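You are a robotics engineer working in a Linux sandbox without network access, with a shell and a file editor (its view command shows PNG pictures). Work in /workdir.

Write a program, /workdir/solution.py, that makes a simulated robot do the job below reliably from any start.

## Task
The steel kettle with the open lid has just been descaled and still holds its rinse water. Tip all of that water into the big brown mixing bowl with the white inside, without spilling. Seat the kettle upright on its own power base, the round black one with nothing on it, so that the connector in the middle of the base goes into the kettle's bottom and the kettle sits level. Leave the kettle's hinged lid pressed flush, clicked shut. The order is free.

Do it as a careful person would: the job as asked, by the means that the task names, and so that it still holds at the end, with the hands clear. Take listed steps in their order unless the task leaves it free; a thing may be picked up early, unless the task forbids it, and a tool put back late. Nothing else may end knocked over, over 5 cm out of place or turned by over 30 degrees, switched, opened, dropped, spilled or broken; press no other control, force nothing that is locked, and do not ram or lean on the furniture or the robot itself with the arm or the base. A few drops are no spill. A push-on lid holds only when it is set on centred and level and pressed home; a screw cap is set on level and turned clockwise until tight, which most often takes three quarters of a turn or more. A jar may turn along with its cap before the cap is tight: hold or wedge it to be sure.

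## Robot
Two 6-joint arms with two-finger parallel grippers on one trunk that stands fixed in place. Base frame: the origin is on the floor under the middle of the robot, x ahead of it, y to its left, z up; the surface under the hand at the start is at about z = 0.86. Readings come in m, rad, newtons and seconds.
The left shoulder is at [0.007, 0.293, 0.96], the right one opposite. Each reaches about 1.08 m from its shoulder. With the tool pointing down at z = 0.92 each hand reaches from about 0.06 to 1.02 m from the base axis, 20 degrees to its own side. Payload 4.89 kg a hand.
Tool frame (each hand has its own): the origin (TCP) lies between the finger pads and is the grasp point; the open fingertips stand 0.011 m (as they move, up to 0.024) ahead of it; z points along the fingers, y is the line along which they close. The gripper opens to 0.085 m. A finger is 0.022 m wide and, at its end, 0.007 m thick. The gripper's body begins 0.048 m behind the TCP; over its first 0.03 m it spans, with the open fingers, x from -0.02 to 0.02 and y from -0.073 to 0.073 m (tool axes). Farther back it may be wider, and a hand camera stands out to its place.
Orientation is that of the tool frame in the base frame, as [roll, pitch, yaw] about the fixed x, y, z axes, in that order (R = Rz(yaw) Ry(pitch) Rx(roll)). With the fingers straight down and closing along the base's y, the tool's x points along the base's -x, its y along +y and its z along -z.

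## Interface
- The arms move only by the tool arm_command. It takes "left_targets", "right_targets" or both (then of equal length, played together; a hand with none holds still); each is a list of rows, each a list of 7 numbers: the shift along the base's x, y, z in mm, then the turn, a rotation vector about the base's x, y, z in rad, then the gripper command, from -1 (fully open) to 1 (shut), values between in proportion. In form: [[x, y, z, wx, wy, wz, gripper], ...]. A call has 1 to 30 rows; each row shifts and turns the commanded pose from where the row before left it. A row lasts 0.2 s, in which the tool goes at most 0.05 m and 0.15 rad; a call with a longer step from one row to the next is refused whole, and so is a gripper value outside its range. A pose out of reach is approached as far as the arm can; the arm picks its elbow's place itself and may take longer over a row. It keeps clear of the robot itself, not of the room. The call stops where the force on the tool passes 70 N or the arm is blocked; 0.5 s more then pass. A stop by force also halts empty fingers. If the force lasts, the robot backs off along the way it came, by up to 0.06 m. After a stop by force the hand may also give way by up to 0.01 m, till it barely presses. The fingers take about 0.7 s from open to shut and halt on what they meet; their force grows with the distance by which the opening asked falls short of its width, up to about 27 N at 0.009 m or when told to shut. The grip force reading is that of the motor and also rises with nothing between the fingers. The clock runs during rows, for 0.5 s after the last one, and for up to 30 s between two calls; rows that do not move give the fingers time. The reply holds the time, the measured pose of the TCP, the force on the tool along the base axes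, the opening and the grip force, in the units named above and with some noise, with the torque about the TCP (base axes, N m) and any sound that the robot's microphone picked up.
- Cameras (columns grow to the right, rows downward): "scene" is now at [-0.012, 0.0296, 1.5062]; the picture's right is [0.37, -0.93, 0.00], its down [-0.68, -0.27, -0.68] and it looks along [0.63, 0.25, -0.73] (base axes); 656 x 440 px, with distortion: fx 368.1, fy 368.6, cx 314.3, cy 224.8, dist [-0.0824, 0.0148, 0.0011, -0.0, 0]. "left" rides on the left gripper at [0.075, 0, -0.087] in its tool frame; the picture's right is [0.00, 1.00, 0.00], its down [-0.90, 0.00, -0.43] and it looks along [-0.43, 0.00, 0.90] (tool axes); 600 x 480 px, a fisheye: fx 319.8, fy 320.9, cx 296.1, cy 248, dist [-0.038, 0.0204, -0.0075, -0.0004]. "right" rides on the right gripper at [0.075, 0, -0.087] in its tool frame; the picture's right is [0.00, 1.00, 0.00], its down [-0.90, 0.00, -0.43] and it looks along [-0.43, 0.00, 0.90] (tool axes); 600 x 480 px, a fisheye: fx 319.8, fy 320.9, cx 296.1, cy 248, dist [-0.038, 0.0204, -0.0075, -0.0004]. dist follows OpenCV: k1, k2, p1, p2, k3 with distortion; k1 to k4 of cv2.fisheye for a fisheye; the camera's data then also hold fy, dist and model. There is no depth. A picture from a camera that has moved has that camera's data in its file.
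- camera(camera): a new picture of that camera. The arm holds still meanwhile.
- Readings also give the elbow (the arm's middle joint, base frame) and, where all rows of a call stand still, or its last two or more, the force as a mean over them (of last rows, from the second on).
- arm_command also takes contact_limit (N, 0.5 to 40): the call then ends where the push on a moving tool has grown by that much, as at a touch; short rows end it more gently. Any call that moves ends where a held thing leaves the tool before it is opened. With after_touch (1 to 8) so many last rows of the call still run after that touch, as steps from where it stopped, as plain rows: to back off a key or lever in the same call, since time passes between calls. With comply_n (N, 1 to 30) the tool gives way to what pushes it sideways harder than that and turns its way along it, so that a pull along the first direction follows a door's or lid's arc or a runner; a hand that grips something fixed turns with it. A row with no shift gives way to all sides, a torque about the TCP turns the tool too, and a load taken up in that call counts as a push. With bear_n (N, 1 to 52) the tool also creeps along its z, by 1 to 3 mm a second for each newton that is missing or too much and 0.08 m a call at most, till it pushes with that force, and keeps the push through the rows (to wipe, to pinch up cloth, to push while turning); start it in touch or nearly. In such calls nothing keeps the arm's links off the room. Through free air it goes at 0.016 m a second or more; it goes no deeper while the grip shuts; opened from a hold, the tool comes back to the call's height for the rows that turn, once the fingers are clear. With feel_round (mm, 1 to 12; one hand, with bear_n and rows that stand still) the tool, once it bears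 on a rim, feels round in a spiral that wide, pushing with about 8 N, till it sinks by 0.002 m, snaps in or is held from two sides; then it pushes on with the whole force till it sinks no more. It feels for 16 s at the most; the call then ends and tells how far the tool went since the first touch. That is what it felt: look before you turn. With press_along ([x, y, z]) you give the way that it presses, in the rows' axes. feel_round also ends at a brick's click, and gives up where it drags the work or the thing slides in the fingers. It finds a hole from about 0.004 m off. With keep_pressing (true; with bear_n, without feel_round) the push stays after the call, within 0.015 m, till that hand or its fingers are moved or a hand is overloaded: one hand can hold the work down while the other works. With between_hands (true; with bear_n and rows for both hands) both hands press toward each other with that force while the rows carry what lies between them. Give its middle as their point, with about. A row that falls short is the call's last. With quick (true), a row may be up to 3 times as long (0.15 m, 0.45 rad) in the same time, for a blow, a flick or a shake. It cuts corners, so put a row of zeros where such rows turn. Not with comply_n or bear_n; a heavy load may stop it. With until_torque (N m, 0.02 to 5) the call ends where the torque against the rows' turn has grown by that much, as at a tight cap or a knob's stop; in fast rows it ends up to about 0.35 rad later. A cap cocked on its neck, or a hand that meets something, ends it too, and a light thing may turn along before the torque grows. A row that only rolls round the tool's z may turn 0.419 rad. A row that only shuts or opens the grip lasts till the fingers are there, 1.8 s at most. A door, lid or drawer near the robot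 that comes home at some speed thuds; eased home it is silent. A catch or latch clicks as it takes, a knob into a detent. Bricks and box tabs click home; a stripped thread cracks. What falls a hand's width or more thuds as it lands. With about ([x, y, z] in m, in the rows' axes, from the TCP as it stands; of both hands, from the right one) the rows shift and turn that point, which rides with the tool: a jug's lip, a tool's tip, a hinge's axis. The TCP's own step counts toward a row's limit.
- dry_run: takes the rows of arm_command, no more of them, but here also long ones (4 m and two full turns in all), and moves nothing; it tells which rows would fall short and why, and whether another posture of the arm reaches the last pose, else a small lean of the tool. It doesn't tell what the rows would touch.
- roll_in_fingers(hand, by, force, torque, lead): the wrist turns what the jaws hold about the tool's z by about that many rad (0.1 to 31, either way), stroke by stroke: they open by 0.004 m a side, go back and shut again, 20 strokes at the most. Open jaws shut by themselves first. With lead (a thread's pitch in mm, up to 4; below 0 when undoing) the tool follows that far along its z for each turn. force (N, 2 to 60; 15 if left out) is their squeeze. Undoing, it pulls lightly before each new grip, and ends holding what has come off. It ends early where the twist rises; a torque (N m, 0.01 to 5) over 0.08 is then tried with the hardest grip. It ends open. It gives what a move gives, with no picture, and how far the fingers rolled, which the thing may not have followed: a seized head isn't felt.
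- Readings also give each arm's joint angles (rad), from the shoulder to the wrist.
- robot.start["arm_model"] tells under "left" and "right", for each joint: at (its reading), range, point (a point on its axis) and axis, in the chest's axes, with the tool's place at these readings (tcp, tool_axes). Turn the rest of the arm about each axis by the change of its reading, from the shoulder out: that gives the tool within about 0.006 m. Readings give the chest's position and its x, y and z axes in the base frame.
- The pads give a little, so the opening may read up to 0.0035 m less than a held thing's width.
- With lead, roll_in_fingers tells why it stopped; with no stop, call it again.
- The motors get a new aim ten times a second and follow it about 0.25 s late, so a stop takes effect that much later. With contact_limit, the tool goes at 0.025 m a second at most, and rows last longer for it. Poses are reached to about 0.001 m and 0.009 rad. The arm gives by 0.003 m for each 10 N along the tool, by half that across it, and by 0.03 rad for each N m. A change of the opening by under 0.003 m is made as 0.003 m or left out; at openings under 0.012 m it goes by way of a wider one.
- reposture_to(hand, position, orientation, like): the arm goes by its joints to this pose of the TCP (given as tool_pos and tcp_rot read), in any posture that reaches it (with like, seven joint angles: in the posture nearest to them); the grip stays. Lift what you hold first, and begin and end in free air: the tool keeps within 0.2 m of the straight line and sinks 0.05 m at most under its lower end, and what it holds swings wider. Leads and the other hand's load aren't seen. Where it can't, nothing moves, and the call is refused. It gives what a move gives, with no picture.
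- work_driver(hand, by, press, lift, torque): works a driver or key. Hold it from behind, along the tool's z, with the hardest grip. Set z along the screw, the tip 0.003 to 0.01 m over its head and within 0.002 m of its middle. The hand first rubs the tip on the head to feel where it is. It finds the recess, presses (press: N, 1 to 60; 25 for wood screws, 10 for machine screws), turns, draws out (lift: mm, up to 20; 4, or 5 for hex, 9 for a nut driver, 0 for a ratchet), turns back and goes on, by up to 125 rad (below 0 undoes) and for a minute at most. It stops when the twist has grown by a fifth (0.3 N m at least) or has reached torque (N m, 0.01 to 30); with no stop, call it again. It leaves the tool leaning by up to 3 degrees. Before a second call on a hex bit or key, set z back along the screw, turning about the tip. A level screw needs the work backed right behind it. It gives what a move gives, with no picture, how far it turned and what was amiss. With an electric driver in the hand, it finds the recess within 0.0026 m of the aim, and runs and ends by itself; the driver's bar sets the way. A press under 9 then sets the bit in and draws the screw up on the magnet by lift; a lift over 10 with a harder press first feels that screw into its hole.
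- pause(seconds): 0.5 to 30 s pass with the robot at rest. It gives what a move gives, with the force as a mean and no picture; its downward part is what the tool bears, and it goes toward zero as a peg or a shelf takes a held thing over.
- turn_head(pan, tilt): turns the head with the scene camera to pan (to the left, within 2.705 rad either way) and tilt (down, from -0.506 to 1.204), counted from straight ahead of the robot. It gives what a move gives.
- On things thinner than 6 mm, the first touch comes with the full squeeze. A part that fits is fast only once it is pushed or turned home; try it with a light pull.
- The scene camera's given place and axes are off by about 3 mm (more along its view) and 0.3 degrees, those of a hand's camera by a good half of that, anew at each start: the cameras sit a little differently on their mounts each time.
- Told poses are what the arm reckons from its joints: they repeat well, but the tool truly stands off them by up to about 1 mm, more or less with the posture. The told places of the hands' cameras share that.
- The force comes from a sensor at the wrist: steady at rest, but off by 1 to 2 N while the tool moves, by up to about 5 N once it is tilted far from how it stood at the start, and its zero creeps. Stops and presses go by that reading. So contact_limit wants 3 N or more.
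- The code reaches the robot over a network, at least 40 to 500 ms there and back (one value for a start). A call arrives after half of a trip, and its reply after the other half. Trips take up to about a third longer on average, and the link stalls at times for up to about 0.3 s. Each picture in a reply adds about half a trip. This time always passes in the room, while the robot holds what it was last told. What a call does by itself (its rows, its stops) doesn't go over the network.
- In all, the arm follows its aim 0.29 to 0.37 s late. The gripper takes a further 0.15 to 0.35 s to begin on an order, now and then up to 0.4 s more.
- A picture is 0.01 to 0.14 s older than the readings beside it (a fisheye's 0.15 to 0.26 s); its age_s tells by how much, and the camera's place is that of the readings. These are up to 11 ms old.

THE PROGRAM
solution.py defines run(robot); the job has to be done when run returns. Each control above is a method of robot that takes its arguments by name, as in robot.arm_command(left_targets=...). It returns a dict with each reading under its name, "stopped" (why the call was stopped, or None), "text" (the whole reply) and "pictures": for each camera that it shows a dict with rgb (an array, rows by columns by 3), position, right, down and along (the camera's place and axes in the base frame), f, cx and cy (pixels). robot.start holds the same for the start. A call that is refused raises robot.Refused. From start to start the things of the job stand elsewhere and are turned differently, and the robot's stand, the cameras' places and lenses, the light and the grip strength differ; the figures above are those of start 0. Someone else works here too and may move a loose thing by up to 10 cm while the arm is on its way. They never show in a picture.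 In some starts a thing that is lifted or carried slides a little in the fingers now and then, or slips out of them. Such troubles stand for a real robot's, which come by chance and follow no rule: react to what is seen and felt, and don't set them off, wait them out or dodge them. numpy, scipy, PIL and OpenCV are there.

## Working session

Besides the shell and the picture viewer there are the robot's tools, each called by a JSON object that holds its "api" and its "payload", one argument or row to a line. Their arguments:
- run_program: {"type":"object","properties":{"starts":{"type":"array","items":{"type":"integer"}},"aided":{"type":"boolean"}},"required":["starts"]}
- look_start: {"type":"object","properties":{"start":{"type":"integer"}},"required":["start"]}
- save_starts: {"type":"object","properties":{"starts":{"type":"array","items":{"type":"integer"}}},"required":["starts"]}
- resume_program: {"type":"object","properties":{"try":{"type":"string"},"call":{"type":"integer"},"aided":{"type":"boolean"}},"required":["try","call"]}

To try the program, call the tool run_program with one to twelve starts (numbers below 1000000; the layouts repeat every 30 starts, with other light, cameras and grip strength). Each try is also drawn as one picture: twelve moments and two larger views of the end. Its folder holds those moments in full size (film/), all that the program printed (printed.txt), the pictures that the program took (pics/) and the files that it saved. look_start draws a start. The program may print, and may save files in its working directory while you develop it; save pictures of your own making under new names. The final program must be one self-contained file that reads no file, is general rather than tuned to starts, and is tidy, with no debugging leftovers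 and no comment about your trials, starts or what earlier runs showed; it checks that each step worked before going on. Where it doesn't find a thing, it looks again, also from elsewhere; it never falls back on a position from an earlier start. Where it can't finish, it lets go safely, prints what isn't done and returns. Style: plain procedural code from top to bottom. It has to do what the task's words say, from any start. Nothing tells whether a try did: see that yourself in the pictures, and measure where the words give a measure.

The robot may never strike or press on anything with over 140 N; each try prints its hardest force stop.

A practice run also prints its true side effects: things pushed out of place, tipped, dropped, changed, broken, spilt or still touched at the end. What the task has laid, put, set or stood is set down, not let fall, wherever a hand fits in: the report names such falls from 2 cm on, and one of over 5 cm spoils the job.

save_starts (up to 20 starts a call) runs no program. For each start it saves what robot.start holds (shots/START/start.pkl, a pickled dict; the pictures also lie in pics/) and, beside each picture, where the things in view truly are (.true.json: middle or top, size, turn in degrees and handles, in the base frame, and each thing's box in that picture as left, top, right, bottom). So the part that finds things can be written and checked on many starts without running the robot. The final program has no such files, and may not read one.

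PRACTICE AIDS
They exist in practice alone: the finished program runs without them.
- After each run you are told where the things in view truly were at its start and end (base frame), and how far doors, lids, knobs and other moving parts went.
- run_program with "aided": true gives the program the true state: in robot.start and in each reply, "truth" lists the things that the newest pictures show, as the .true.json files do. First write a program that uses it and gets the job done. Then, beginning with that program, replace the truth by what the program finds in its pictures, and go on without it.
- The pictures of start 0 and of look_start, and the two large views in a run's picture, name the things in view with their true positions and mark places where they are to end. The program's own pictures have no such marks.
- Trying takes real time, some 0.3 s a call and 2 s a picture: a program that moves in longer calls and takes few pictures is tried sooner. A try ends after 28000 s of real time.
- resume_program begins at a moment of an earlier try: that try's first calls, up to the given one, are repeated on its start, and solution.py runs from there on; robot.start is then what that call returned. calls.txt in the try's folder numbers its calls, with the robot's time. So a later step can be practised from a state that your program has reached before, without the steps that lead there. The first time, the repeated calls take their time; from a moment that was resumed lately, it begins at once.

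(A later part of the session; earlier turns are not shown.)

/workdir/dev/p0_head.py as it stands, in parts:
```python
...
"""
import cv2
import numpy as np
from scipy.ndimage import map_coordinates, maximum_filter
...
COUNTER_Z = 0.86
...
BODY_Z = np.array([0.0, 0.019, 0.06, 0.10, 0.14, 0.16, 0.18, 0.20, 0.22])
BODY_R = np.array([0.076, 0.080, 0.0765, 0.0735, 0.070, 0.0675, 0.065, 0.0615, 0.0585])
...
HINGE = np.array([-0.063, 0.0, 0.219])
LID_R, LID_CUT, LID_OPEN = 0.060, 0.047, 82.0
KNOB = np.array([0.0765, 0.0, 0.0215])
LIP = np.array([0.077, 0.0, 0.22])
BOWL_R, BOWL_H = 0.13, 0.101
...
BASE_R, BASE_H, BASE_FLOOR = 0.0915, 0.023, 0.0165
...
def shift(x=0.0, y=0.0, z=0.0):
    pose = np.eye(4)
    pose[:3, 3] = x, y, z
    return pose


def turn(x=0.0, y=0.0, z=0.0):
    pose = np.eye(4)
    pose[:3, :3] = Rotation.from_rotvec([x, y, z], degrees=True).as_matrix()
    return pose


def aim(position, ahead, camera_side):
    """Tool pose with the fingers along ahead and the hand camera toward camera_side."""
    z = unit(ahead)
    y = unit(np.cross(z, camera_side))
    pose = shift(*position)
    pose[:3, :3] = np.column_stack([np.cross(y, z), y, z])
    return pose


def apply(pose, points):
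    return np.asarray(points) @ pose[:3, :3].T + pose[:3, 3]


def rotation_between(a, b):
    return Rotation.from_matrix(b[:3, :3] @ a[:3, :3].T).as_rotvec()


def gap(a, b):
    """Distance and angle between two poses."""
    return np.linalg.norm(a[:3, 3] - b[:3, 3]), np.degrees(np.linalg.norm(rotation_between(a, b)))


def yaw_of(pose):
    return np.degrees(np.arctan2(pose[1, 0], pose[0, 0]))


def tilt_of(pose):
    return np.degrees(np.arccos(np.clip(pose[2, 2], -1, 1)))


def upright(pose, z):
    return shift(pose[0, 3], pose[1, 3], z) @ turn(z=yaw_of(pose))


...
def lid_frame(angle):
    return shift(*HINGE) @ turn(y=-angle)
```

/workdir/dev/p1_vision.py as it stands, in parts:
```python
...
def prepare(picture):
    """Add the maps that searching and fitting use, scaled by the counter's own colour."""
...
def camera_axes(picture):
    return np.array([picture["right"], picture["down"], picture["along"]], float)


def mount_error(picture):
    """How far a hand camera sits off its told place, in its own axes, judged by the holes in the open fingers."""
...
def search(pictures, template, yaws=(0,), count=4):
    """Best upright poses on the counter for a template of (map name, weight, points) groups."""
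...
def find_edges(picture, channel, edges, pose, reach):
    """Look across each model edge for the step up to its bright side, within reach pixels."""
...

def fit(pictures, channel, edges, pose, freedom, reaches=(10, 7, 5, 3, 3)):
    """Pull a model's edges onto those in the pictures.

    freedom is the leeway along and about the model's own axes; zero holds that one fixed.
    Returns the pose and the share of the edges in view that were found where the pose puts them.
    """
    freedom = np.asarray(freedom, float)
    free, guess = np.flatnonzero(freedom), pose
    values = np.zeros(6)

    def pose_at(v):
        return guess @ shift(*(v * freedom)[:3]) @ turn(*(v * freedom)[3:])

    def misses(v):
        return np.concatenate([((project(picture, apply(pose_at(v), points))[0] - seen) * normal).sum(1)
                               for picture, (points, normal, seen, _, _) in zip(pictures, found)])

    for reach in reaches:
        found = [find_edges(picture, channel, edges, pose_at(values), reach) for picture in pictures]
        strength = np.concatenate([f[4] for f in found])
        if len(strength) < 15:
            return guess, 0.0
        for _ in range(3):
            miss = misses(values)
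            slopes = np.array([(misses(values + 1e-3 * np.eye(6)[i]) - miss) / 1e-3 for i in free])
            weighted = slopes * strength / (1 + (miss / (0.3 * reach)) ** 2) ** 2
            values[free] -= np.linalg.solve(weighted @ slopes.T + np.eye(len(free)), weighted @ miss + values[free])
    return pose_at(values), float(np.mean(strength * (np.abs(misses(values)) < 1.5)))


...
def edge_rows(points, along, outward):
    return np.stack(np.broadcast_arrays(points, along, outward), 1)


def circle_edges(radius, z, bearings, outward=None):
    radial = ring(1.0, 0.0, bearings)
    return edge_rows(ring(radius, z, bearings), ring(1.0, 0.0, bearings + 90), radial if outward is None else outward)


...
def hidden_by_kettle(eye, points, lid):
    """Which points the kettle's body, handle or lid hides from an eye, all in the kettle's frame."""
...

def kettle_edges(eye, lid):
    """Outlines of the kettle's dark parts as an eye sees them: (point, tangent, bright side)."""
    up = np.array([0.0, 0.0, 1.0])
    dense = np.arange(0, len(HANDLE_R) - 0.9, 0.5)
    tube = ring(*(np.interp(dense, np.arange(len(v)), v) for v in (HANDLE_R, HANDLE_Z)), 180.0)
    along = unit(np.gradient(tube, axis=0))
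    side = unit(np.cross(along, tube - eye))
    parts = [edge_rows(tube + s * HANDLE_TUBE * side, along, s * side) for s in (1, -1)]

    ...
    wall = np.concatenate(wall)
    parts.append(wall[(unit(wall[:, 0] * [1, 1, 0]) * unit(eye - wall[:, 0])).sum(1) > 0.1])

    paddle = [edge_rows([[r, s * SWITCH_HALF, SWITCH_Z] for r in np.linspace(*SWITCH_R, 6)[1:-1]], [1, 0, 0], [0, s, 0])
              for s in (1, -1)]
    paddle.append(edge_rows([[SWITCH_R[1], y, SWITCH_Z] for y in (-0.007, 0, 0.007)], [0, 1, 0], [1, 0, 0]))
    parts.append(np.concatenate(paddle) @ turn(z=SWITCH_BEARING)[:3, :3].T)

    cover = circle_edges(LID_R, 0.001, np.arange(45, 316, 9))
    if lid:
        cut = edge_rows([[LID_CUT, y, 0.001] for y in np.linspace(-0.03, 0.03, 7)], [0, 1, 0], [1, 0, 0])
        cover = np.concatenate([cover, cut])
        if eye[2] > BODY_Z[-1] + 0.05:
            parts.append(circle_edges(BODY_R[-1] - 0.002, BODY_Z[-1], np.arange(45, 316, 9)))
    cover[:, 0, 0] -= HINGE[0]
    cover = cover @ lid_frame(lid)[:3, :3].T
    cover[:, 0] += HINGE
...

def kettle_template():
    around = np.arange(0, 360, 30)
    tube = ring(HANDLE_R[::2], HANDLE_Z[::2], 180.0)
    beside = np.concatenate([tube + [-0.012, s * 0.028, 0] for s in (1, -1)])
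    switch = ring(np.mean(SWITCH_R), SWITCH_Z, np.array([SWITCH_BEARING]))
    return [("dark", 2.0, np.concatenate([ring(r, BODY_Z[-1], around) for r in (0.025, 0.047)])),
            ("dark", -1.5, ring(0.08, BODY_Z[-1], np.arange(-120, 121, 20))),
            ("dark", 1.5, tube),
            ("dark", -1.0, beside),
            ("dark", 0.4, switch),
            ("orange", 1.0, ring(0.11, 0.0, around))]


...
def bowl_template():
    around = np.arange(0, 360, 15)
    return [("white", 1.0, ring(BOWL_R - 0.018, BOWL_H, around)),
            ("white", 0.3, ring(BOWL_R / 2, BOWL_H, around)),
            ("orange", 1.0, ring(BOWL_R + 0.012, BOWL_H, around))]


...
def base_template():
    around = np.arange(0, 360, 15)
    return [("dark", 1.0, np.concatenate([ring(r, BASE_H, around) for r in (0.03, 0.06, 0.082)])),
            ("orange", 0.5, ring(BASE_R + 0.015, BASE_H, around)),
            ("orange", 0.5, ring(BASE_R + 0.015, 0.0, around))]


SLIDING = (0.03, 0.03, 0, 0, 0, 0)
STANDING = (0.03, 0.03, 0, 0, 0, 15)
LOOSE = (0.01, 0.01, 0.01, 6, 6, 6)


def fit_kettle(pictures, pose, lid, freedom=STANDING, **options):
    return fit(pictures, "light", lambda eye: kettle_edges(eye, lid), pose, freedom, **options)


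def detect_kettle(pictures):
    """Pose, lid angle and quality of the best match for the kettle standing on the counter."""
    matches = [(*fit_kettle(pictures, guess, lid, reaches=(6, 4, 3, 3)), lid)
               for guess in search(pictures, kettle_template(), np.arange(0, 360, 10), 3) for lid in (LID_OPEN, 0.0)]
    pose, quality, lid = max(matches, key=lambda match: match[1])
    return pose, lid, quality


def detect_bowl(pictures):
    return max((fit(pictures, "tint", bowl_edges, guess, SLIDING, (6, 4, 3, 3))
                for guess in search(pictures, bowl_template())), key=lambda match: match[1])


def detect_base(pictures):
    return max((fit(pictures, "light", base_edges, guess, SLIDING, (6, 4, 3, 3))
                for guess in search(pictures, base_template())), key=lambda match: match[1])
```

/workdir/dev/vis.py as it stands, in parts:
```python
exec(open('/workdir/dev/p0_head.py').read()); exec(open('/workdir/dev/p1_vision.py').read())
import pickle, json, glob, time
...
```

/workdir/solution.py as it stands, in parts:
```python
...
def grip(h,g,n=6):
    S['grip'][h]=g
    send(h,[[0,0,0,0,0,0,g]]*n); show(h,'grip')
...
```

View /tmp/a.png

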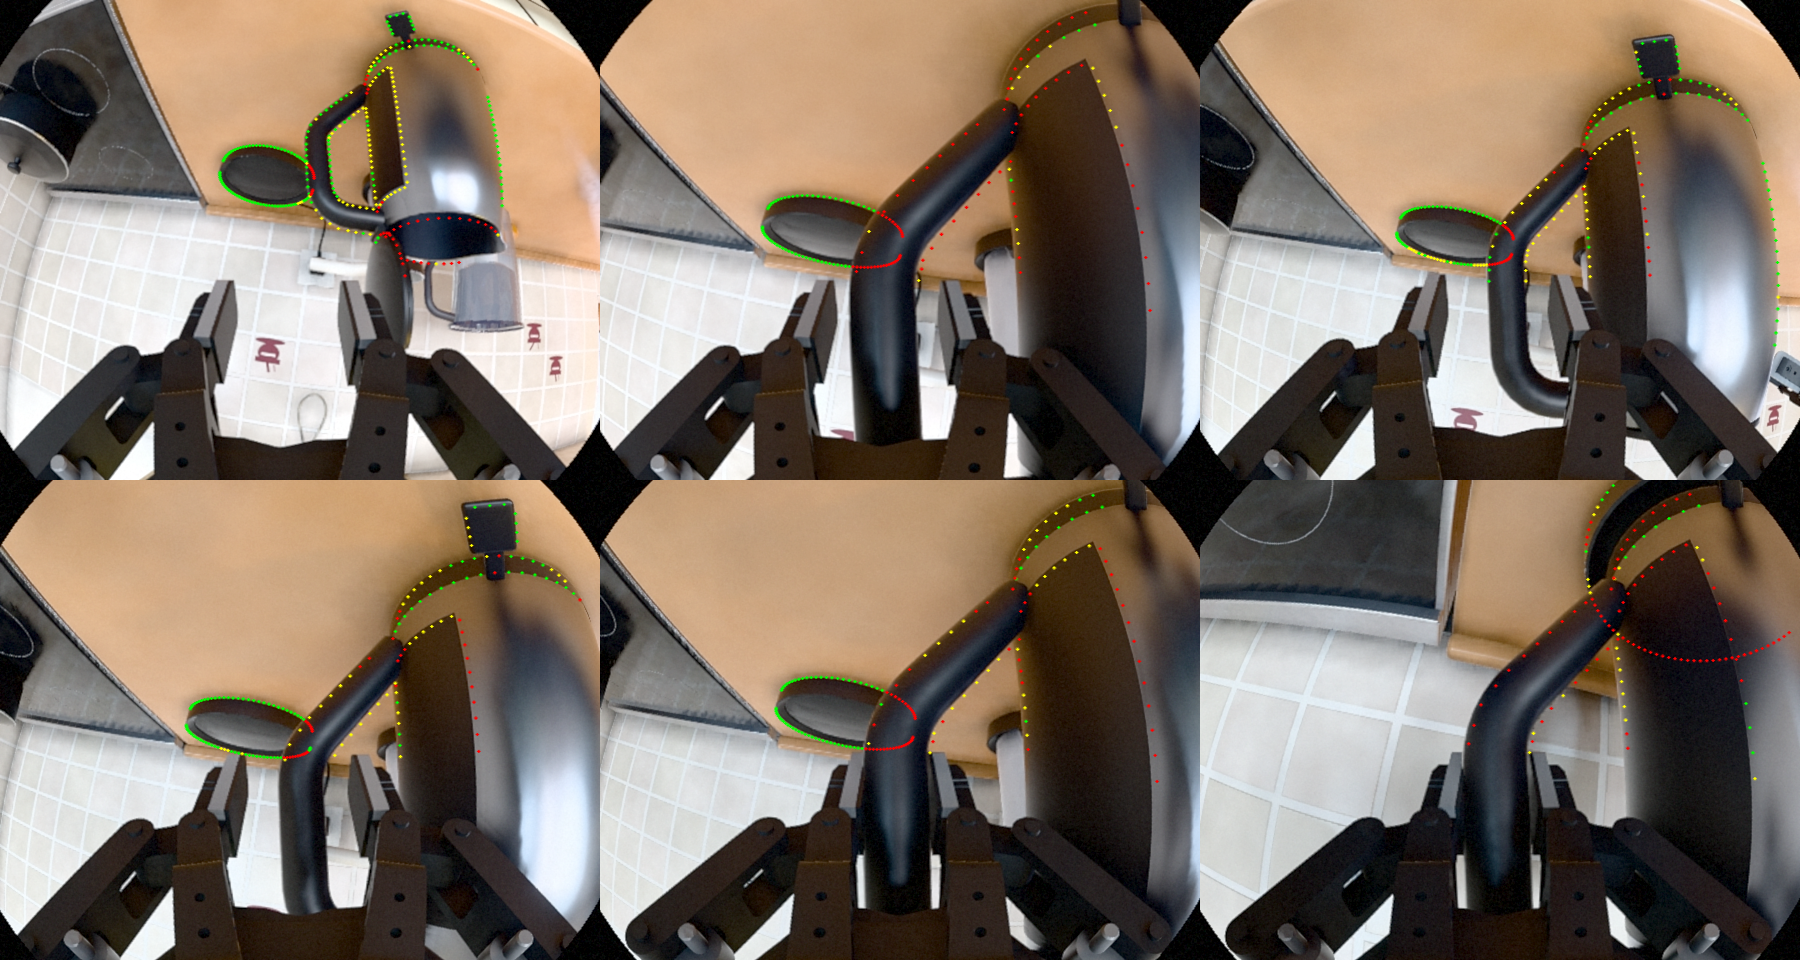

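```bash
cd /workdir/dev && python3 - <<'EOF'
s=open('p1_vision.py').read()
s=s.replace('''def fit(pictures, channel, edges, pose, freedom, reaches=(10, 7, 5, 3, 3)):
    """Pull a model's edges onto those in the pictures.

    freedom is the leeway along and about the model's own axes; zero holds that one fixed.
''','''def fit(pictures, channel, edges, pose, freedom, reaches=(10, 7, 5, 3, 3), pivot=np.zeros(3)):
    """Pull a model's edges onto those in the pictures.

    freedom is the leeway along and about the model's own axes through pivot; zero holds that one fixed.
''')
s=s.replace('''return guess @ shift(*(v * freedom)[:3]) @ turn(*(v * freedom)[3:])''','''return guess @ shift(*(v * freedom)[:3]) @ turn_about(pivot, *(v * freedom)[3:])''')
a=s.index('    cover = circle_edges(LID_R'); b=s.index('def kettle_template')
s=s[:a]+'''    if lid and eye[2] > BODY_Z[-1] + 0.05:
        parts.append(circle_edges(BODY_R[-1] - 0.002, BODY_Z[-1], np.arange(45, 316, 9)))
    rows = np.concatenate(parts + [lid_edges(lid)])
    return rows[~hidden_by_kettle(eye, rows[:, 0], lid)]


'''+s[b:]
s=s.replace('''def kettle_edges(eye, lid):''','''def lid_edges(lid):
    rows = circle_edges(LID_R, 0.001, np.arange(45, 316, 9))
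    if lid:
        cut = edge_rows([[LID_CUT, y, 0.001] for y in np.linspace(-0.03, 0.03, 7)], [0, 1, 0], [1, 0, 0])
        rows = np.concatenate([rows, cut])
    rows[:, 0, 0] -= HINGE[0]
    rows = rows @ lid_frame(lid)[:3, :3].T
    rows[:, 0] += HINGE
    return rows


def kettle_edges(eye, lid):''')
a=s.index('SLIDING = ')
s=s[:a]+'''SLIDING = (0.03, 0.03, 0, 0, 0, 0)
STANDING = (0.03, 0.03, 0, 0, 0, 15)
IN_HAND = (0.001, 0.005, 0.01, 5, 3, 5)
LOOSE = (0.01, 0.01, 0.01, 6, 6, 6)


def best(matches):
    return max(matches, key=lambda match: match[1])


def fit_kettle(pictures, pose, lid, freedom=STANDING, **options):
    return fit(pictures, "light", lambda eye: kettle_edges(eye, lid), pose, freedom, **options)


def fit_bowl(pictures, pose):
    return fit(pictures, "tint", bowl_edges, pose, SLIDING, (6, 4, 3, 3))


def fit_base(pictures, pose):
    return fit(pictures, "light", base_edges, pose, SLIDING, (6, 4, 3, 3))


def detect_kettle(pictures):
    return best(fit_kettle(pictures, guess, lid, reaches=(6, 4, 3, 3))
                for guess in search(pictures, kettle_template(), np.arange(0, 360, 10), 3) for lid in (LID_OPEN, 0.0))


def detect_bowl(pictures):
    return best(fit_bowl(pictures, guess) for guess in search(pictures, bowl_template()))


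def detect_base(pictures):
    return best(fit_base(pictures, guess) for guess in search(pictures, base_template()))


def lid_match(picture, kettle, lid):
    """Share of the outline of the lid's outer half that a picture shows at this angle."""
    rows = lid_edges(lid)
    rows = rows[np.linalg.norm(rows[:, 0] - HINGE, axis=1) > 1.4 * LID_R]
    _, _, _, offset, strength = find_edges(picture, "light", lambda eye: rows, kettle, 6)
    return float(np.sum(strength * np.exp(-(offset / 4) ** 2))) / len(rows)


def lid_angle(picture, kettle):
    """The angle at which the lid stands up from the kettle, or zero where it does not."""
    angle, quality = best((lid, lid_match(picture, kettle, lid)) for lid in np.arange(LID_OPEN, 10, -2))
    return angle if quality > 0.5 else 0.0
'''
open('p1_vision.py','w').write(s)
s=open('p0_head.py').read()
s=s.replace('''def aim(''','''def turn_about(point, x=0.0, y=0.0, z=0.0):
    return shift(*point) @ turn(x, y, z) @ shift(*-np.asarray(point))


def aim(''')
s=s.replace('import cv2\n','from types import SimpleNamespace\n\nimport cv2\n')
open('p0_head.py','w').write(s)
EOF
cat > p2_steps.py <<'EOF'


# ---------------------------------------------------------------- arms

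GRIP_POINT = np.array([-0.1256, 0.0, 0.143])
GRASP = shift(*GRIP_POINT) @ turn(y=7.5) @ aim((0, 0, 0), (0, -1, -1), (0, 1, 0))
OPEN, SHUT, HELD_WIDTH = 0.042, 0.0, (0.017, 0.036)
EMPTY_WEIGHT = 8.9
TRAVEL_X, TRAVEL_Z = 0.40, 1.28
PARK = {"left": aim((0.32, 0.42, 1.30), (0, 0, -1), (-1, 0, 0)),
        "right": aim((0.10, -0.72, 1.25), (0, 0, -1), (0, 1, 0))}
HEAD_VIEWS = [(0.1, 0.8), (0.55, 0.8), (-0.3, 0.75), (0.1, 1.05)]
LOOKOUTS = [("right", aim((0.40, -0.22, TRAVEL_Z), (1, 0, -2), (-1, 0, 0))),
            ("left", aim((0.40, 0.10, TRAVEL_Z), (1, 0, -2), (-1, 0, 0))),
            ("left", aim((0.40, 0.50, TRAVEL_Z), (1, 0, -2), (-1, 0, 0)))]
SURE = 0.42
CARRY_TILT, POUR_TILT = 35, 125


class Trouble(Exception):
    """A step cannot go on as planned."""


def tool_pose(job, hand):
    pose = shift(*job.reading[hand + "_tool_pos"])
    pose[:3, :3] = Rotation.from_euler("xyz", job.reading[hand + "_tcp_rot"]).as_matrix()
    return pose


def play(job, hand, steps, **options):
    """Play rows of shifts and turns with the present grip; tell whether they ran without a stop."""
    rows = [[*map(float, step), 1 - 2 * job.opening[hand] / 0.085] for step in steps]
    for first in range(0, len(rows), 30):
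        job.reading = job.robot.arm_command(**{hand + "_targets": rows[first:first + 30]}, **options)
        job.clicks += "heard: click" in job.reading["text"]
        if job.reading["stopped"]:
            return False
    return True


def move(job, hand, poses, step=0.035, swing=6.0, **options):
    """Take a hand through poses, by at most step and swing a row; tell whether it got there."""
    steps, last = [], tool_pose(job, hand)
    for pose in poses:
        distance, angle = gap(last, pose)
        count = int(max(distance / step, angle / swing)) + 1
        steps += [np.r_[1000 * (pose[:3, 3] - last[:3, 3]), rotation_between(last, pose)] / count] * count
        last = pose
    if not play(job, hand, steps, **options):
        return False
    distance, angle = gap(tool_pose(job, hand), last)
    return distance < 0.01 and angle < 4


def go(job, hand, poses, **options):
    if not move(job, hand, poses, **options):
        raise Trouble(f"the {hand} hand did not get where it was sent")


def set_fingers(job, hand, opening):
    job.opening[hand] = opening
    play(job, hand, np.zeros((6, 6)))


def holds(job, hand):
    return job.opening[hand] == SHUT and HELD_WIDTH[0] < job.reading[hand + "_opening"] < HELD_WIDTH[1]


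def weigh(job, hand, seconds=0.8):
    job.reading = job.robot.pause(seconds=seconds)
    return -job.reading[hand + "_contact_force"][2]


def gate(hand, pose):
    """The pose above all that stands on the counter, and before the wall cabinets, that leads to a pose."""
    above = PARK[hand].copy()
    above[:3, 3] = np.clip(pose[0, 3] - 0.06, TRAVEL_X - 0.06, TRAVEL_X), pose[1, 3], TRAVEL_Z
    return above


def travel(job, hand, pose):
    go(job, hand, [gate(hand, pose), pose])


def park(job, hand):
    """Draw an empty hand back along its fingers, then up and aside."""
    tool = tool_pose(job, hand)
    if gap(tool, PARK[hand])[0] > 0.02:
        if tool[2, 3] < TRAVEL_Z - 0.06:
            tool = tool @ shift(z=-0.07)
            move(job, hand, [tool], step=0.015)
        go(job, hand, [gate(hand, tool), PARK[hand]])


# ---------------------------------------------------------------- looking

def look(job, camera):
    job.reading = job.robot.pause(seconds=0.5)
    picture = prepare(job.robot.camera(camera=camera)["pictures"][camera])
    picture["position"] = picture["position"] + job.mount[camera] @ camera_axes(picture)
    return picture


def find(job, name, detect):
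    """Search the counter with the head's camera and, failing that, with those of the parked hands."""
    for pan, tilt in HEAD_VIEWS:
        job.robot.turn_head(pan=pan, tilt=tilt)
        pose, quality = detect([look(job, "scene")])
        if quality > SURE:
            return pose
    for hand, lookout in LOOKOUTS:
        travel(job, hand, lookout)
        pose, quality = detect([look(job, hand)])
        park(job, hand)
        if quality > SURE:
            return pose
    raise Trouble(f"the {name} is not to be seen")


def track_kettle(job, hand):
    """Correct the standing kettle's pose from close by."""
    picture = look(job, hand)
    pose, quality = fit_kettle([picture], job.kettle, job.lid, reaches=(20, 14, 10, 7, 5, 3, 3))
    if quality < SURE or gap(pose, job.kettle)[0] > 0.025:
        raise Trouble("the kettle is not where it was")
    job.kettle = pose
    return picture


def track_hold(job, hand):
    """Measure where the fingers hold the kettle, and return the kettle's pose."""
    picture = look(job, hand)
    tool = tool_pose(job, hand)
    guess = tool @ np.linalg.inv(job.hold)
    slips = [shift(y=y, z=z) @ turn_about(GRIP_POINT, *angles) for y, z in ((0, 0), (0, -0.015), (-0.008, -0.008))
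             for angles in np.vstack([np.zeros(3), 8 * np.eye(3), -8 * np.eye(3)])]
    for guesses in (slips[:1], slips):
        pose, quality = best(fit_kettle([picture], guess @ slip, job.lid, IN_HAND, pivot=GRIP_POINT,
                                        reaches=(20, 14, 10, 7, 5, 3, 3)) for slip in guesses)
        if quality > SURE:
            job.hold = np.linalg.inv(pose) @ tool
            return pose
    raise Trouble("the kettle is not seen in the hand")


# ---------------------------------------------------------------- holding the kettle

def take_kettle(job, hand):
    """Put one finger through the handle's loop and grip."""
    job.opening[hand] = OPEN
    travel(job, hand, job.kettle @ aim((GRIP_POINT[0], 0.10, 0.39), (0, -1, -6), (0, 1, 0)))
    track_kettle(job, hand)
    go(job, hand, [job.kettle @ shift(y=0.08, z=0.02) @ GRASP], step=0.025)
    track_kettle(job, hand)
    go(job, hand, [job.kettle @ shift(y=0.045) @ GRASP, job.kettle @ GRASP], step=0.005, contact_limit=7)
    track_kettle(job, hand)
    if gap(tool_pose(job, hand), job.kettle @ GRASP)[0] > 0.007:
        raise Trouble("the handle is not between the fingers")
    set_fingers(job, hand, SHUT)
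    if not holds(job, hand):
        raise Trouble("the fingers missed the handle")
    job.hold, job.carrier = GRASP, hand


def carry(job, hand, poses, step=0.02, swing=3.0):
    """Take the held kettle through poses of its own."""
    arrived = move(job, hand, [pose @ job.hold for pose in poses], step, swing)
    if not holds(job, hand):
        raise Trouble("the kettle has left the fingers")
    if not arrived:
        raise Trouble("the kettle did not get where it was to go")


def lower(job, hand, pose):
    """Lower the held kettle toward a pose until something bears it; tell whether something does."""
    move(job, hand, [shift(z=-0.012) @ pose @ job.hold], step=0.002, contact_limit=6)
    return bool(job.reading["stopped"])


def let_go(job, hand):
    set_fingers(job, hand, OPEN)
    job.carrier = None


def put_back(job, hand):
    """Set the kettle down where it was taken from, and return its weight."""
    held = tool_pose(job, hand) @ np.linalg.inv(job.hold)
    above = shift(z=0.03) @ job.kettle
    carry(job, hand, [*job.way_back[::-1], above] if gap(held, above)[0] > 0.04 else [above])
    job.way_back = []
    track_hold(job, hand)
    carry(job, hand, [shift(z=0.012) @ job.kettle])
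    weight = weigh(job, hand)
    lower(job, hand, job.kettle)
    let_go(job, hand)
    return weight - weigh(job, hand)


# ---------------------------------------------------------------- the lid

def at_knob(lid, back=0.0):
    """Tool pose, in the kettle's frame, with the fingertips around the knob of a lid at that angle."""
    pitch = np.interp(lid, (0, LID_OPEN), (75, 25))
    return (shift(*apply(lid_frame(lid), KNOB)) @ turn(y=pitch) @ aim((0, 0, 0), (1, 0, 0), (0, 0, 1))
            @ shift(z=-0.009 - back))


def shut_lid(job):
    job.kettle = find(job, "kettle", detect_kettle)
    job.opening["right"] = OPEN
    view = shift(z=0.05) @ at_knob(LID_OPEN, 0.13)
    travel(job, "right", job.kettle @ view)
    job.lid = lid_angle(track_kettle(job, "right"), job.kettle)
    go(job, "right", [job.kettle @ at_knob(job.lid, 0.06)], step=0.02)
    track_kettle(job, "right")
    go(job, "right", [job.kettle @ at_knob(job.lid)], step=0.005, contact_limit=6)
    set_fingers(job, "right", SHUT)
    if not holds(job, "right"):
        raise Trouble("the fingers missed the lid's knob")

    clicks = job.clicks
    move(job, "right", [job.kettle @ at_knob(lid) for lid in np.arange(job.lid, 8, -5)] or [tool_pose(job, "right")], step=0.008)
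    move(job, "right", [job.kettle @ at_knob(lid) for lid in (4, 0, -5)], step=0.002, contact_limit=14)
    flush = job.reading["stopped"] and gap(tool_pose(job, "right"), job.kettle @ at_knob(0))[0] < 0.005
    set_fingers(job, "right", OPEN)
    go(job, "right", [tool_pose(job, "right") @ shift(z=-0.06), job.kettle @ view], step=0.02)
    job.lid = 0.0
    job.lid = lid_angle(track_kettle(job, "right"), job.kettle)
    if job.lid or not (job.clicks > clicks or flush):
        raise Trouble("the lid has not caught")
    park(job, "right")


# ---------------------------------------------------------------- the water

def over_bowl(bowl, tilt):
    """Kettle pose with the lip a little short of the bowl's middle and the wall just clear of its rim."""
    x, y = bowl[:2, 3]
    yaw = np.degrees(np.arctan2(y - 0.42, x - 0.06)) + 45
    short = 0.035
    height = BOWL_H + 0.03 + np.clip((BOWL_R - short) / np.tan(np.radians(tilt)), 0, 0.18)
    return shift(x, y, COUNTER_Z + height) @ turn(z=yaw) @ shift(x=-short) @ turn(y=tilt) @ shift(*-LIP)


def watch_bowl(job, bowl):
    """Look with the right hand's camera until the bowl is seen to stand under the spout."""
    for _ in range(4):
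        picture = look(job, "right")
        seen, quality = best([fit_bowl([picture], bowl), detect_bowl([picture])])
        if quality < 0.3:
            raise Trouble("the bowl is not where it was")
        if gap(seen, bowl)[0] < 0.02:
            return bowl
        bowl = seen
        carry(job, "left", [over_bowl(bowl, CARRY_TILT)])
    raise Trouble("the bowl does not stay in place")


def empty_kettle(job):
    job.kettle = find(job, "kettle", detect_kettle)
    bowl = find(job, "bowl", detect_bowl)
    take_kettle(job, "left")

    # Tipped over its foot first, the full kettle hangs nearer under the fingers and stays put in them.
    tipped = [shift(z=0.0002 * tilt) @ job.kettle @ turn_about((BODY_R[0], 0, 0), y=tilt) for tilt in range(5, 26, 5)]
    raised = shift(z=0.18) @ job.kettle @ turn(y=CARRY_TILT)
    carry(job, "left", [*tipped, shift(z=0.015) @ tipped[-1]], step=0.008)
    track_hold(job, "left")
    job.way_back = [raised]
    carry(job, "left", [raised, over_bowl(bowl, CARRY_TILT)])

    watch = np.array([0.56, max(bowl[1, 3] - 0.62, -0.30), 1.24])
    travel(job, "right", aim(watch, bowl[:3, 3] + [0, 0, 0.25] - watch, (0, 0, 1)))
    track_hold(job, "left")
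    bowl = watch_bowl(job, bowl)
    job.way_back = [raised, over_bowl(bowl, CARRY_TILT)]
    carry(job, "left", [over_bowl(bowl, tilt) for tilt in range(CARRY_TILT + 5, 56, 5)])
    track_hold(job, "left")
    carry(job, "left", [over_bowl(bowl, tilt) for tilt in range(60, POUR_TILT + 1, 5)], swing=1.05)
    load = weigh(job, "left", 1.5)
    for _ in range(10):
        before, load = load, weigh(job, "left", 2.0)
        if before - load < 0.1:
            break
    carry(job, "left", [over_bowl(bowl, tilt) for tilt in range(POUR_TILT - 10, CARRY_TILT - 1, -10)])

    park(job, "right")
    weight = put_back(job, "left")
    park(job, "left")
    if weight > EMPTY_WEIGHT + 0.7:
        raise Trouble("the kettle still holds water")


# ---------------------------------------------------------------- the base

def track_base(job, base):
    picture = look(job, "right")
    base, quality = fit_base([picture], base)
    if quality < SURE:
        raise Trouble("the base is not where it was")
    return base


def seat_kettle(job):
    job.kettle = find(job, "kettle", detect_kettle)
    base = find(job, "base", detect_base)
    travel(job, "right", base @ aim((-0.17, -0.06, 0.27), (1, 0.1, -1.2), (-1, 0, 0)))
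    base = track_base(job, base)
    job.robot.turn_head(pan=-0.3, tilt=0.75)
    from_head, _ = fit_base([look(job, "scene")], base)
    take_kettle(job, "right")

    seated = shift(z=BASE_FLOOR) @ base @ turn(z=100)
    job.way_back = [shift(z=0.06) @ job.kettle]
    carry(job, "right", job.way_back, step=0.01)
    track_hold(job, "right")
    job.way_back.append(shift(x=-0.21, z=0.04) @ seated)
    carry(job, "right", [job.way_back[-1], shift(z=0.035) @ seated])
    job.way_back.append(shift(z=0.035) @ seated)
    for _ in range(3):
        track_hold(job, "right")
        carry(job, "right", [shift(z=0.018) @ seated], step=0.008)
        seen, quality = fit_base([look(job, "scene")], from_head)
        if quality < 0.3 or gap(seen, from_head)[0] > 0.006:
            raise Trouble("the base is not where it was")
        if gap(track_hold(job, "right"), shift(z=0.018) @ seated)[0] > 0.003:
            continue
        if lower(job, "right", seated):
            break
    else:
        raise Trouble("the kettle does not come to rest on the base")
    job.kettle = upright(track_hold(job, "right"), seated[2, 3])
    job.way_back = []
    let_go(job, "right")
    go(job, "right", [job.kettle @ shift(y=0.08, z=0.02) @ GRASP], step=0.015)
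    track_kettle(job, "right")
    park(job, "right")
    if gap(job.kettle, seated)[0] > 0.005:
        raise Trouble("the kettle is not centred on the base")


# ---------------------------------------------------------------- the job

def withdraw(job):
    """Set down what is held, let go and park both hands."""
    if job.carrier != "right":
        set_fingers(job, "right", OPEN)
        park(job, "right")
    if job.carrier and holds(job, job.carrier):
        put_back(job, job.carrier)
    for hand in PARK:
        let_go(job, hand)
        park(job, hand)


def run(robot):
    job = SimpleNamespace(robot=robot, reading=robot.start, opening={"left": OPEN, "right": OPEN}, clicks=0,
                          kettle=None, lid=LID_OPEN, hold=GRASP, carrier=None, way_back=[], mount={"scene": np.zeros(3)})
    for hand in PARK:
        job.mount[hand] = mount_error(prepare(robot.start["pictures"][hand]))
        park(job, hand)
    undone = []
    for name, step in (("shut the lid", shut_lid), ("empty the kettle", empty_kettle), ("seat the kettle", seat_kettle)):
        for _ in range(2):
            try:
                step(job)
                break
            except (Trouble, robot.Refused) as trouble:
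                print(f"Trying to {name}: {trouble}.")
                withdraw(job)
        else:
            undone.append(name)
    print("Not done: " + ", ".join(undone) if undone else "Done.")
EOF
cat > dbg.py <<'EOF'


# ======== development wrappers (not part of the final program)
import pickle, sys
np.set_printoptions(suppress=True, linewidth=220, precision=1)
D = SimpleNamespace(n=0, T={}, job=None)
def _ktruth(T):
    if 'electric kettle' not in T or 'kettle lid' not in T: return None
    k=T['electric kettle']; l=T['kettle lid']
    A=[[-0.0325,0,0.11],[-0.126,0,0.14],[-0.063,0,0.219]]; B=[k['centre'],k['handles'][0],l['pivot']]
    if 'kettle switch' in T: A.append([-0.037,0.064,0.022]); B.append(T['kettle switch']['pivot'])
    A=np.array(A);B=np.array(B)
    R=Rotation.align_vectors(B-B.mean(0),A-A.mean(0))[0].as_matrix()
    P=np.eye(4); P[:3,:3]=R; P[:3,3]=B.mean(0)-R@A.mean(0); return P
def _diff(a,b): return np.r_[(b[:3,3]-a[:3,3])*1000,np.degrees(rotation_between(a,b))]
def _who(n=2):
    f=sys._getframe(n); out=[]
    while f and f.f_code.co_name not in ('run','_run'):
        if not f.f_code.co_name.startswith(('_w','<')): out.append(f"{f.f_code.co_name}:{f.f_lineno}")
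        f=f.f_back
    return '<'.join(out[:3])
class _Robot:
    def __init__(s,r): s.r=r; s.start=r.start; s.Refused=r.Refused; s.calls=0
    def __getattr__(s,name):
        def call(**kw):
            out=getattr(s.r,name)(**kw); s.calls+=1
            if name=='camera': D.T={t['name']:t for t in out.get('truth',[])}; D.raw=out
            elif name=='arm_command':
                h='left' if 'left_targets' in kw else 'right'
                ex=[l[:200] for l in out['text'].split('\n') if not l.startswith(('time','left_','right_','chest','head')) and 'joints allow' not in l and not l.startswith('stopped in')]
                if out['stopped'] or ex: print(f"  [{s.calls}] t={out['time']:.0f}",_who(2),h,out[h+'_tool_pos'],'F',out[h+'_contact_force'],'o',out[h+'_opening'],(out['stopped'] or '')[:110],ex)
            return out
        return call
_look=look
def _wlook(job,camera):
    p=_look(job,camera); D.n+=1; D.job=job
    if SAVE:
        keep={k:p[k] for k in ('rgb','position','right','down','along','f','fy','cx','cy','dist','model')}
        pickle.dump(dict(pic=keep,T=D.T,who=_who(),cam=camera,r={k:v for k,v in job.reading.items() if k not in('pictures',)},kettle=job.kettle,hold=job.hold,lid=job.lid),open(f'snap{D.n:02d}_{camera}.pkl','wb'))
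    return p
look=_wlook
_best=best
def _wbest(m):
    r=_best(m); D.q=r[1]; return r
best=_wbest
_fit=fit
def _wfit(*a,**k):
    r=_fit(*a,**k); D.q=r[1]; return r
fit=_wfit
def _head(): return f"#{D.n:02d} [{D.job.robot.calls}] t={D.job.reading['time']:.0f}"
_tk=track_kettle
def _wtk(job,hand):
    before=job.kettle
    try: return _tk(job,hand)
    finally:
        K=_ktruth(D.T); print(_head(),'kettle',hand,f'q {D.q:.2f}','moved',_diff(before,job.kettle)[[0,1,5]],'err',None if K is None else _diff(K,job.kettle),'lid',D.T.get('kettle lid',{}).get('now'))
track_kettle=_wtk
_th=track_hold
def _wth(job,hand):
    try: return _th(job,hand)
    finally:
        K=_ktruth(D.T); tool=tool_pose(job,hand); P=tool@np.linalg.inv(job.hold); r=job.reading
        slip=np.r_[(job.hold[:3,3]-GRASP[:3,3])*1000,np.degrees(rotation_between(job.hold,GRASP))]
        print(_head(),'hold',hand,f'q {D.q:.2f}','slip',slip,'at',np.round(P[:3,3]*1000,1),f'tilt {tilt_of(P):.1f}','err',None if K is None else _diff(K,P),'o',r[hand+'_opening'],r[hand+'_finger_force'],'Fz',r[hand+'_contact_force'][2])
track_hold=_wth
_la=lid_angle
def _wla(p,k):
    a=_la(p,k); print('    lid',a,f'q {D.q:.2f}'); return a
lid_angle=_wla
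_find=find
def _wfind(job,name,detect):
    p=_find(job,name,detect); t=D.T.get({'kettle':'electric kettle','bowl':'mixing bowl','base':'kettle base'}[name])
    print(_head(),'find',name,np.round(p[:2,3]*1000),f'yaw {yaw_of(p):.1f} q {D.q:.2f}','true',t and t.get('centre',t.get('top'))); return p
find=_wfind
def _wrapfit(f,name,key):
    def _w(pictures,pose):
        r=f(pictures,pose)
        if sys._getframe(1).f_code.co_name!='<genexpr>':
            t=D.T.get(key); print(_head(),name,pictures[0]['model'],np.round(r[0][:2,3]*1000,1),f'q {r[1]:.2f}','true',t and t.get('centre',t.get('top')))
        return r
    return _w
fit_base=_wrapfit(fit_base,'base','kettle base'); fit_bowl=_wrapfit(fit_bowl,'bowl','mixing bowl')
_weigh=weigh
def _wweigh(job,hand,*a):
    w=_weigh(job,hand,*a); print(f"    weigh {w:.2f} t={job.reading['time']:.0f}",_who()); return w
weigh=_wweigh
_run=run
def run(robot):
    _run(_Robot(robot))
EOF
cat > mk2.sh <<'EOF'
#!/bin/sh
# mk2.sh [save|log|final] [extra.py]
cd /workdir/dev
case "$1" in
 final) cat p0_head.py p1_vision.py p2_steps.py > ../solution.py;;
 save) (cat p0_head.py p1_vision.py p2_steps.py; echo "SAVE=True"; cat dbg.py $2) > ../solution.py;;
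 *) (cat p0_head.py p1_vision.py p2_steps.py; echo "SAVE=False"; cat dbg.py $2) > ../solution.py;;
esac
python3 -c "exec(open('/workdir/solution.py').read())"
EOF
chmod +x mk2.sh; head -c 200 p1_vision.py; tail -c 100 p0_head.py; ./mk2.sh save
```

```text
# ---------------------------------------------------------------- pictures

def project(picture, points):
    """Pixels of points given in the base frame, and which of them the picture shows."""
   (a), radius * np.sin(a), z], -1)


def lid_frame(angle):
    return shift(*HINGE) @ turn(y=-angle)
```

```bash
cd /workdir/dev && cat > x1.py <<'EOF'
_run2=run
def run(robot):
    _run2(robot)
    robot.turn_head(pan=-0.7,tilt=0.1); robot.camera(camera='scene')
    robot.turn_head(pan=0.6,tilt=0.1); robot.camera(camera='scene')
EOF
./mk2.sh save x1.py
```

```text
(no output)
```

{"api": "run_program", "payload": {
  "starts": [0],
  "aided": true
}}

```text
start 0: the program crashed; ended at 75 s after 35 calls; force stops 0; side effects: none; picture: runs/010_start0/film.png
truly, at the start (base frame, m): electric kettle middle [0.49, -0.083, 0.97], turned -90.0 degrees; mixing bowl middle [0.483, 0.468, 0.91], turned -66.0 degrees; kettle base top [0.76, -0.275, 0.877], turned -90.0 degrees; kettle lid middle [0.491, -0.104, 1.138], turned to 81.8 degrees (shut 0.0, open 82.0); kettle switch middle [0.392, -0.107, 0.882], turned to 0.0 degrees (shut 0.0, open 14.0)
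truly, at the end (base frame, m): electric kettle middle [0.49, -0.082, 0.97], turned -89.0 degrees; mixing bowl middle [0.483, 0.468, 0.91], turned -66.0 degrees; kettle base top [0.76, -0.275, 0.877], turned -90.0 degrees; kettle lid middle [0.491, -0.052, 1.079], turned to -0.0 degrees (shut 0.0, open 82.0); kettle switch middle [0.393, -0.107, 0.882], turned to 0.0 degrees (shut 0.0, open 14.0)
truly, parts that move: kettle lid turns from 0 (shut) to 82 (open) degrees: 81.8 at the start, -0 to 81.8 on the way, -0 at the end; kettle switch turns from 0 (shut) to 14 (open) degrees: 0 at the start, 0 to 0 on the way, 0 at the end; coffee pot switch turns from 0 (shut) to 14 (open) degrees: -0 at the start, -0 to -0 on the way, -0 at the end; jam cupboard door turns from 0 (shut) to 100 (open) degrees: 0 at the start, 0 to 0 on the way, 0 at the end; top stack drawer slides from 0 (shut) to 351 (open) mm: 0 at the start, 0 to 0 on the way, 0 at the end
 asked; the commanded pose now  ['heard: click']
#04 [20] t=47 kettle right q 0.88 moved [0.8 2.9 1. ] err [ 0.9  1.4  0.  -0.  -0.1  1.2] lid -0.0
    lid 0.0 q 0.29
#05 [24] t=56 find kettle [491. -48.] yaw 91.4 q 0.87 true [0.49, -0.082, 0.97]
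#06 [27] t=59 find bowl [486. 466.] yaw 0.0 q 0.94 true [0.483, 0.468, 0.91]
#07 [30] t=65 kettle left q 0.83 moved [-3.4 -2.5 -0.8] err [-1.2 -1.5  0.  -0.  -0.1 -0.4] lid -0.0
  [31] t=68 play:443<move:458<go:465 left [0.4032, -0.176, 1.1157] F [-1.0, 0.6, 1.4] o 0.042  ['left hand out of reach, approached as far as the arm can: row 7 (row 7: the arm would meet the other arm; short by 0.023 m and 0.07 rad)']
Trying to empty the kettle: the left hand did not get where it was sent.
  [35] t=75 play:443<move:458<go:465 left [0.3552, -0.1719, 1.2219] F [-0.4, 0.9, 0.0] o 0.042  ['left hand out of reach, approached as far as the arm can: row 3 (row 3: the arm would meet the other arm; short by 0.006 m and 0.035 rad)']
Traceback (most recent call last):
  File "solution.py", line 775, in run
    step(job)
    ~~~~^^^^^
  File "solution.py", line 671, in empty_kettle
    take_kettle(job, "left")
    ~~~~~~~~~~~^^^^^^^^^^^^^
  File "solution.py", line 562, in take_kettle
    go(job, hand, [job.kettle @ shift(y=0.08, z=0.02) @ GRASP], step=0.025)
    ~~^^^^^^^^^^^^^^^^^^^^^^^^^^^^^^^^^^^^^^^^^^^^^^^^^^^^^^^^^^^^^^^^^^^^^
  File "solution.py", line 466, in go
    raise Trouble(f"the {hand} hand did not get where it was sent")
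<run_path>.Trouble: the left hand did not get where it was sent

During handling of the above exception, another exception occurred:

Traceback (most recent call last):
  File "solution.py", line 875, in run
    _run2(robot)
    ~~~~~^^^^^^^
  File "solution.py", line 872, in run
    _run(_Robot(robot))
    ~~~~^^^^^^^^^^^^^^^
  File "solution.py", line 779, in run
    withdraw(job)
    ~~~~~~~~^^^^^
  File "solution.py", line 762, in withdraw
    park(job, hand)
    ~~~~^^^^^^^^^^^
  File "solution.py", line 501, in park
    go(job, hand, [gate(hand, tool), PARK[hand]])
    ~~^^^^^^^^^^^^^^^^^^^^^^^^^^^^^^^^^^^^^^^^^^^
  File "solution.py", line 466, in go
    raise Trouble(f"the {hand} hand did not get where it was sent")
<run_path>.Trouble: the left hand did not get where it was sent
```

```bash
cd /workdir && cat runs/010_start0/printed.txt | head -12 | cut -c1-250; cat runs/010_start0/calls.txt | head -40 | cut -c1-200; python3 -c "
import pickle,numpy as np,glob
M=pickle.load(open('/workdir/shots/0/start.pkl','rb'))['arm_model']
for h in M: print(h,{k:np.round(v,3).tolist() for k,v in M[h].items()})
for f in sorted(glob.glob('runs/010_start0/snap*.pkl')):
    r=pickle.load(open(f,'rb'))['r']; print(f,r['left_joint angles'],r['left_elbow'],r['right_joint angles'],r['right_elbow'])
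"
```

```text
#01 [6] t=14 find kettle [491. -49.] yaw 90.8 q 0.82 true [0.49, -0.083, 0.97]
#02 [9] t=22 kettle right q 0.85 moved [-0.1  0.4 -1.2] err [ 0.5  1.6  0.   0.  -0.  -0.3] lid 81.8
    lid 82.0 q 0.95
#03 [12] t=26 kettle right q 0.77 moved [-1.1 -2.   1.6] err [-0.6 -0.4  0.   0.  -0.   1.3] lid 81.8
  [16] t=39 play:443<move:458<shut_lid:632 right [0.4901, -0.0404, 1.1132] F [2.5, -1.0, 1.6] o 0.0236 stopped in row 13 (right hand): the force on the tool changed by as much as was asked; the commanded pose now  ['heard: click']
#04 [20] t=47 kettle right q 0.88 moved [0.8 2.9 1. ] err [ 0.9  1.4  0.  -0.  -0.1  1.2] lid -0.0
    lid 0.0 q 0.29
#05 [24] t=56 find kettle [491. -48.] yaw 91.4 q 0.87 true [0.49, -0.082, 0.97]
#06 [27] t=59 find bowl [486. 466.] yaw 0.0 q 0.94 true [0.483, 0.468, 0.91]
#07 [30] t=65 kettle left q 0.83 moved [-3.4 -2.5 -0.8] err [-1.2 -1.5  0.  -0.  -0.1 -0.4] lid -0.0
  [31] t=68 play:443<move:458<go:465 left [0.4032, -0.176, 1.1157] F [-1.0, 0.6, 1.4] o 0.042  ['left hand out of reach, approached as far as the arm can: row 7 (row 7: the arm would meet the other arm; short by 0.023 m and 0.07 rad)']
Trying to empty the kettle: the left hand did not get where it was sent.
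1 2.9 s arm_command
2 10.1 s arm_command
3 11.5 s arm_command
4 12.9 s turn_head
5 14.0 s pause
6 14.2 s camera
7 21.1 s arm_command
8 22.3 s pause
9 22.5 s camera
10 24.7 s arm_command
11 25.9 s pause
12 26.1 s camera
13 29.6 s arm_command
14 32.2 s arm_command
15 36.0 s arm_command
16 39.2 s arm_command
17 41.9 s arm_command
18 45.5 s arm_command
19 46.7 s pause
20 46.8 s camera
21 53.3 s arm_command
22 54.5 s turn_head
23 55.7 s pause
24 55.8 s camera
25 57.7 s turn_head
26 58.9 s pause
27 59.0 s camera
28 64.1 s arm_command
29 65.2 s pause
30 65.4 s camera
31 67.8 s arm_command
32 69.9 s arm_command
33 71.9 s arm_command
34 73.8 s arm_command
35 75.2 s arm_commandTraceback (most recent call last):
  File "<string>", line 4, in <module>
    for h in M: print(h,{k:np.round(v,3).tolist() for k,v in M[h].items()})
                           ~~~~~~~~^^^^^
    return _wrapfunc(a, 'round', decimals=decimals, out=out)
    return _wrapit(obj, method, *args, **kwds)
    result = getattr(arr, method)(*args, **kwds)
numpy._core._exceptions._UFuncOutputCastingError: Cannot cast ufunc 'multiply' output from dtype('float64') to dtype('bool') with casting rule 'same_kind'
```

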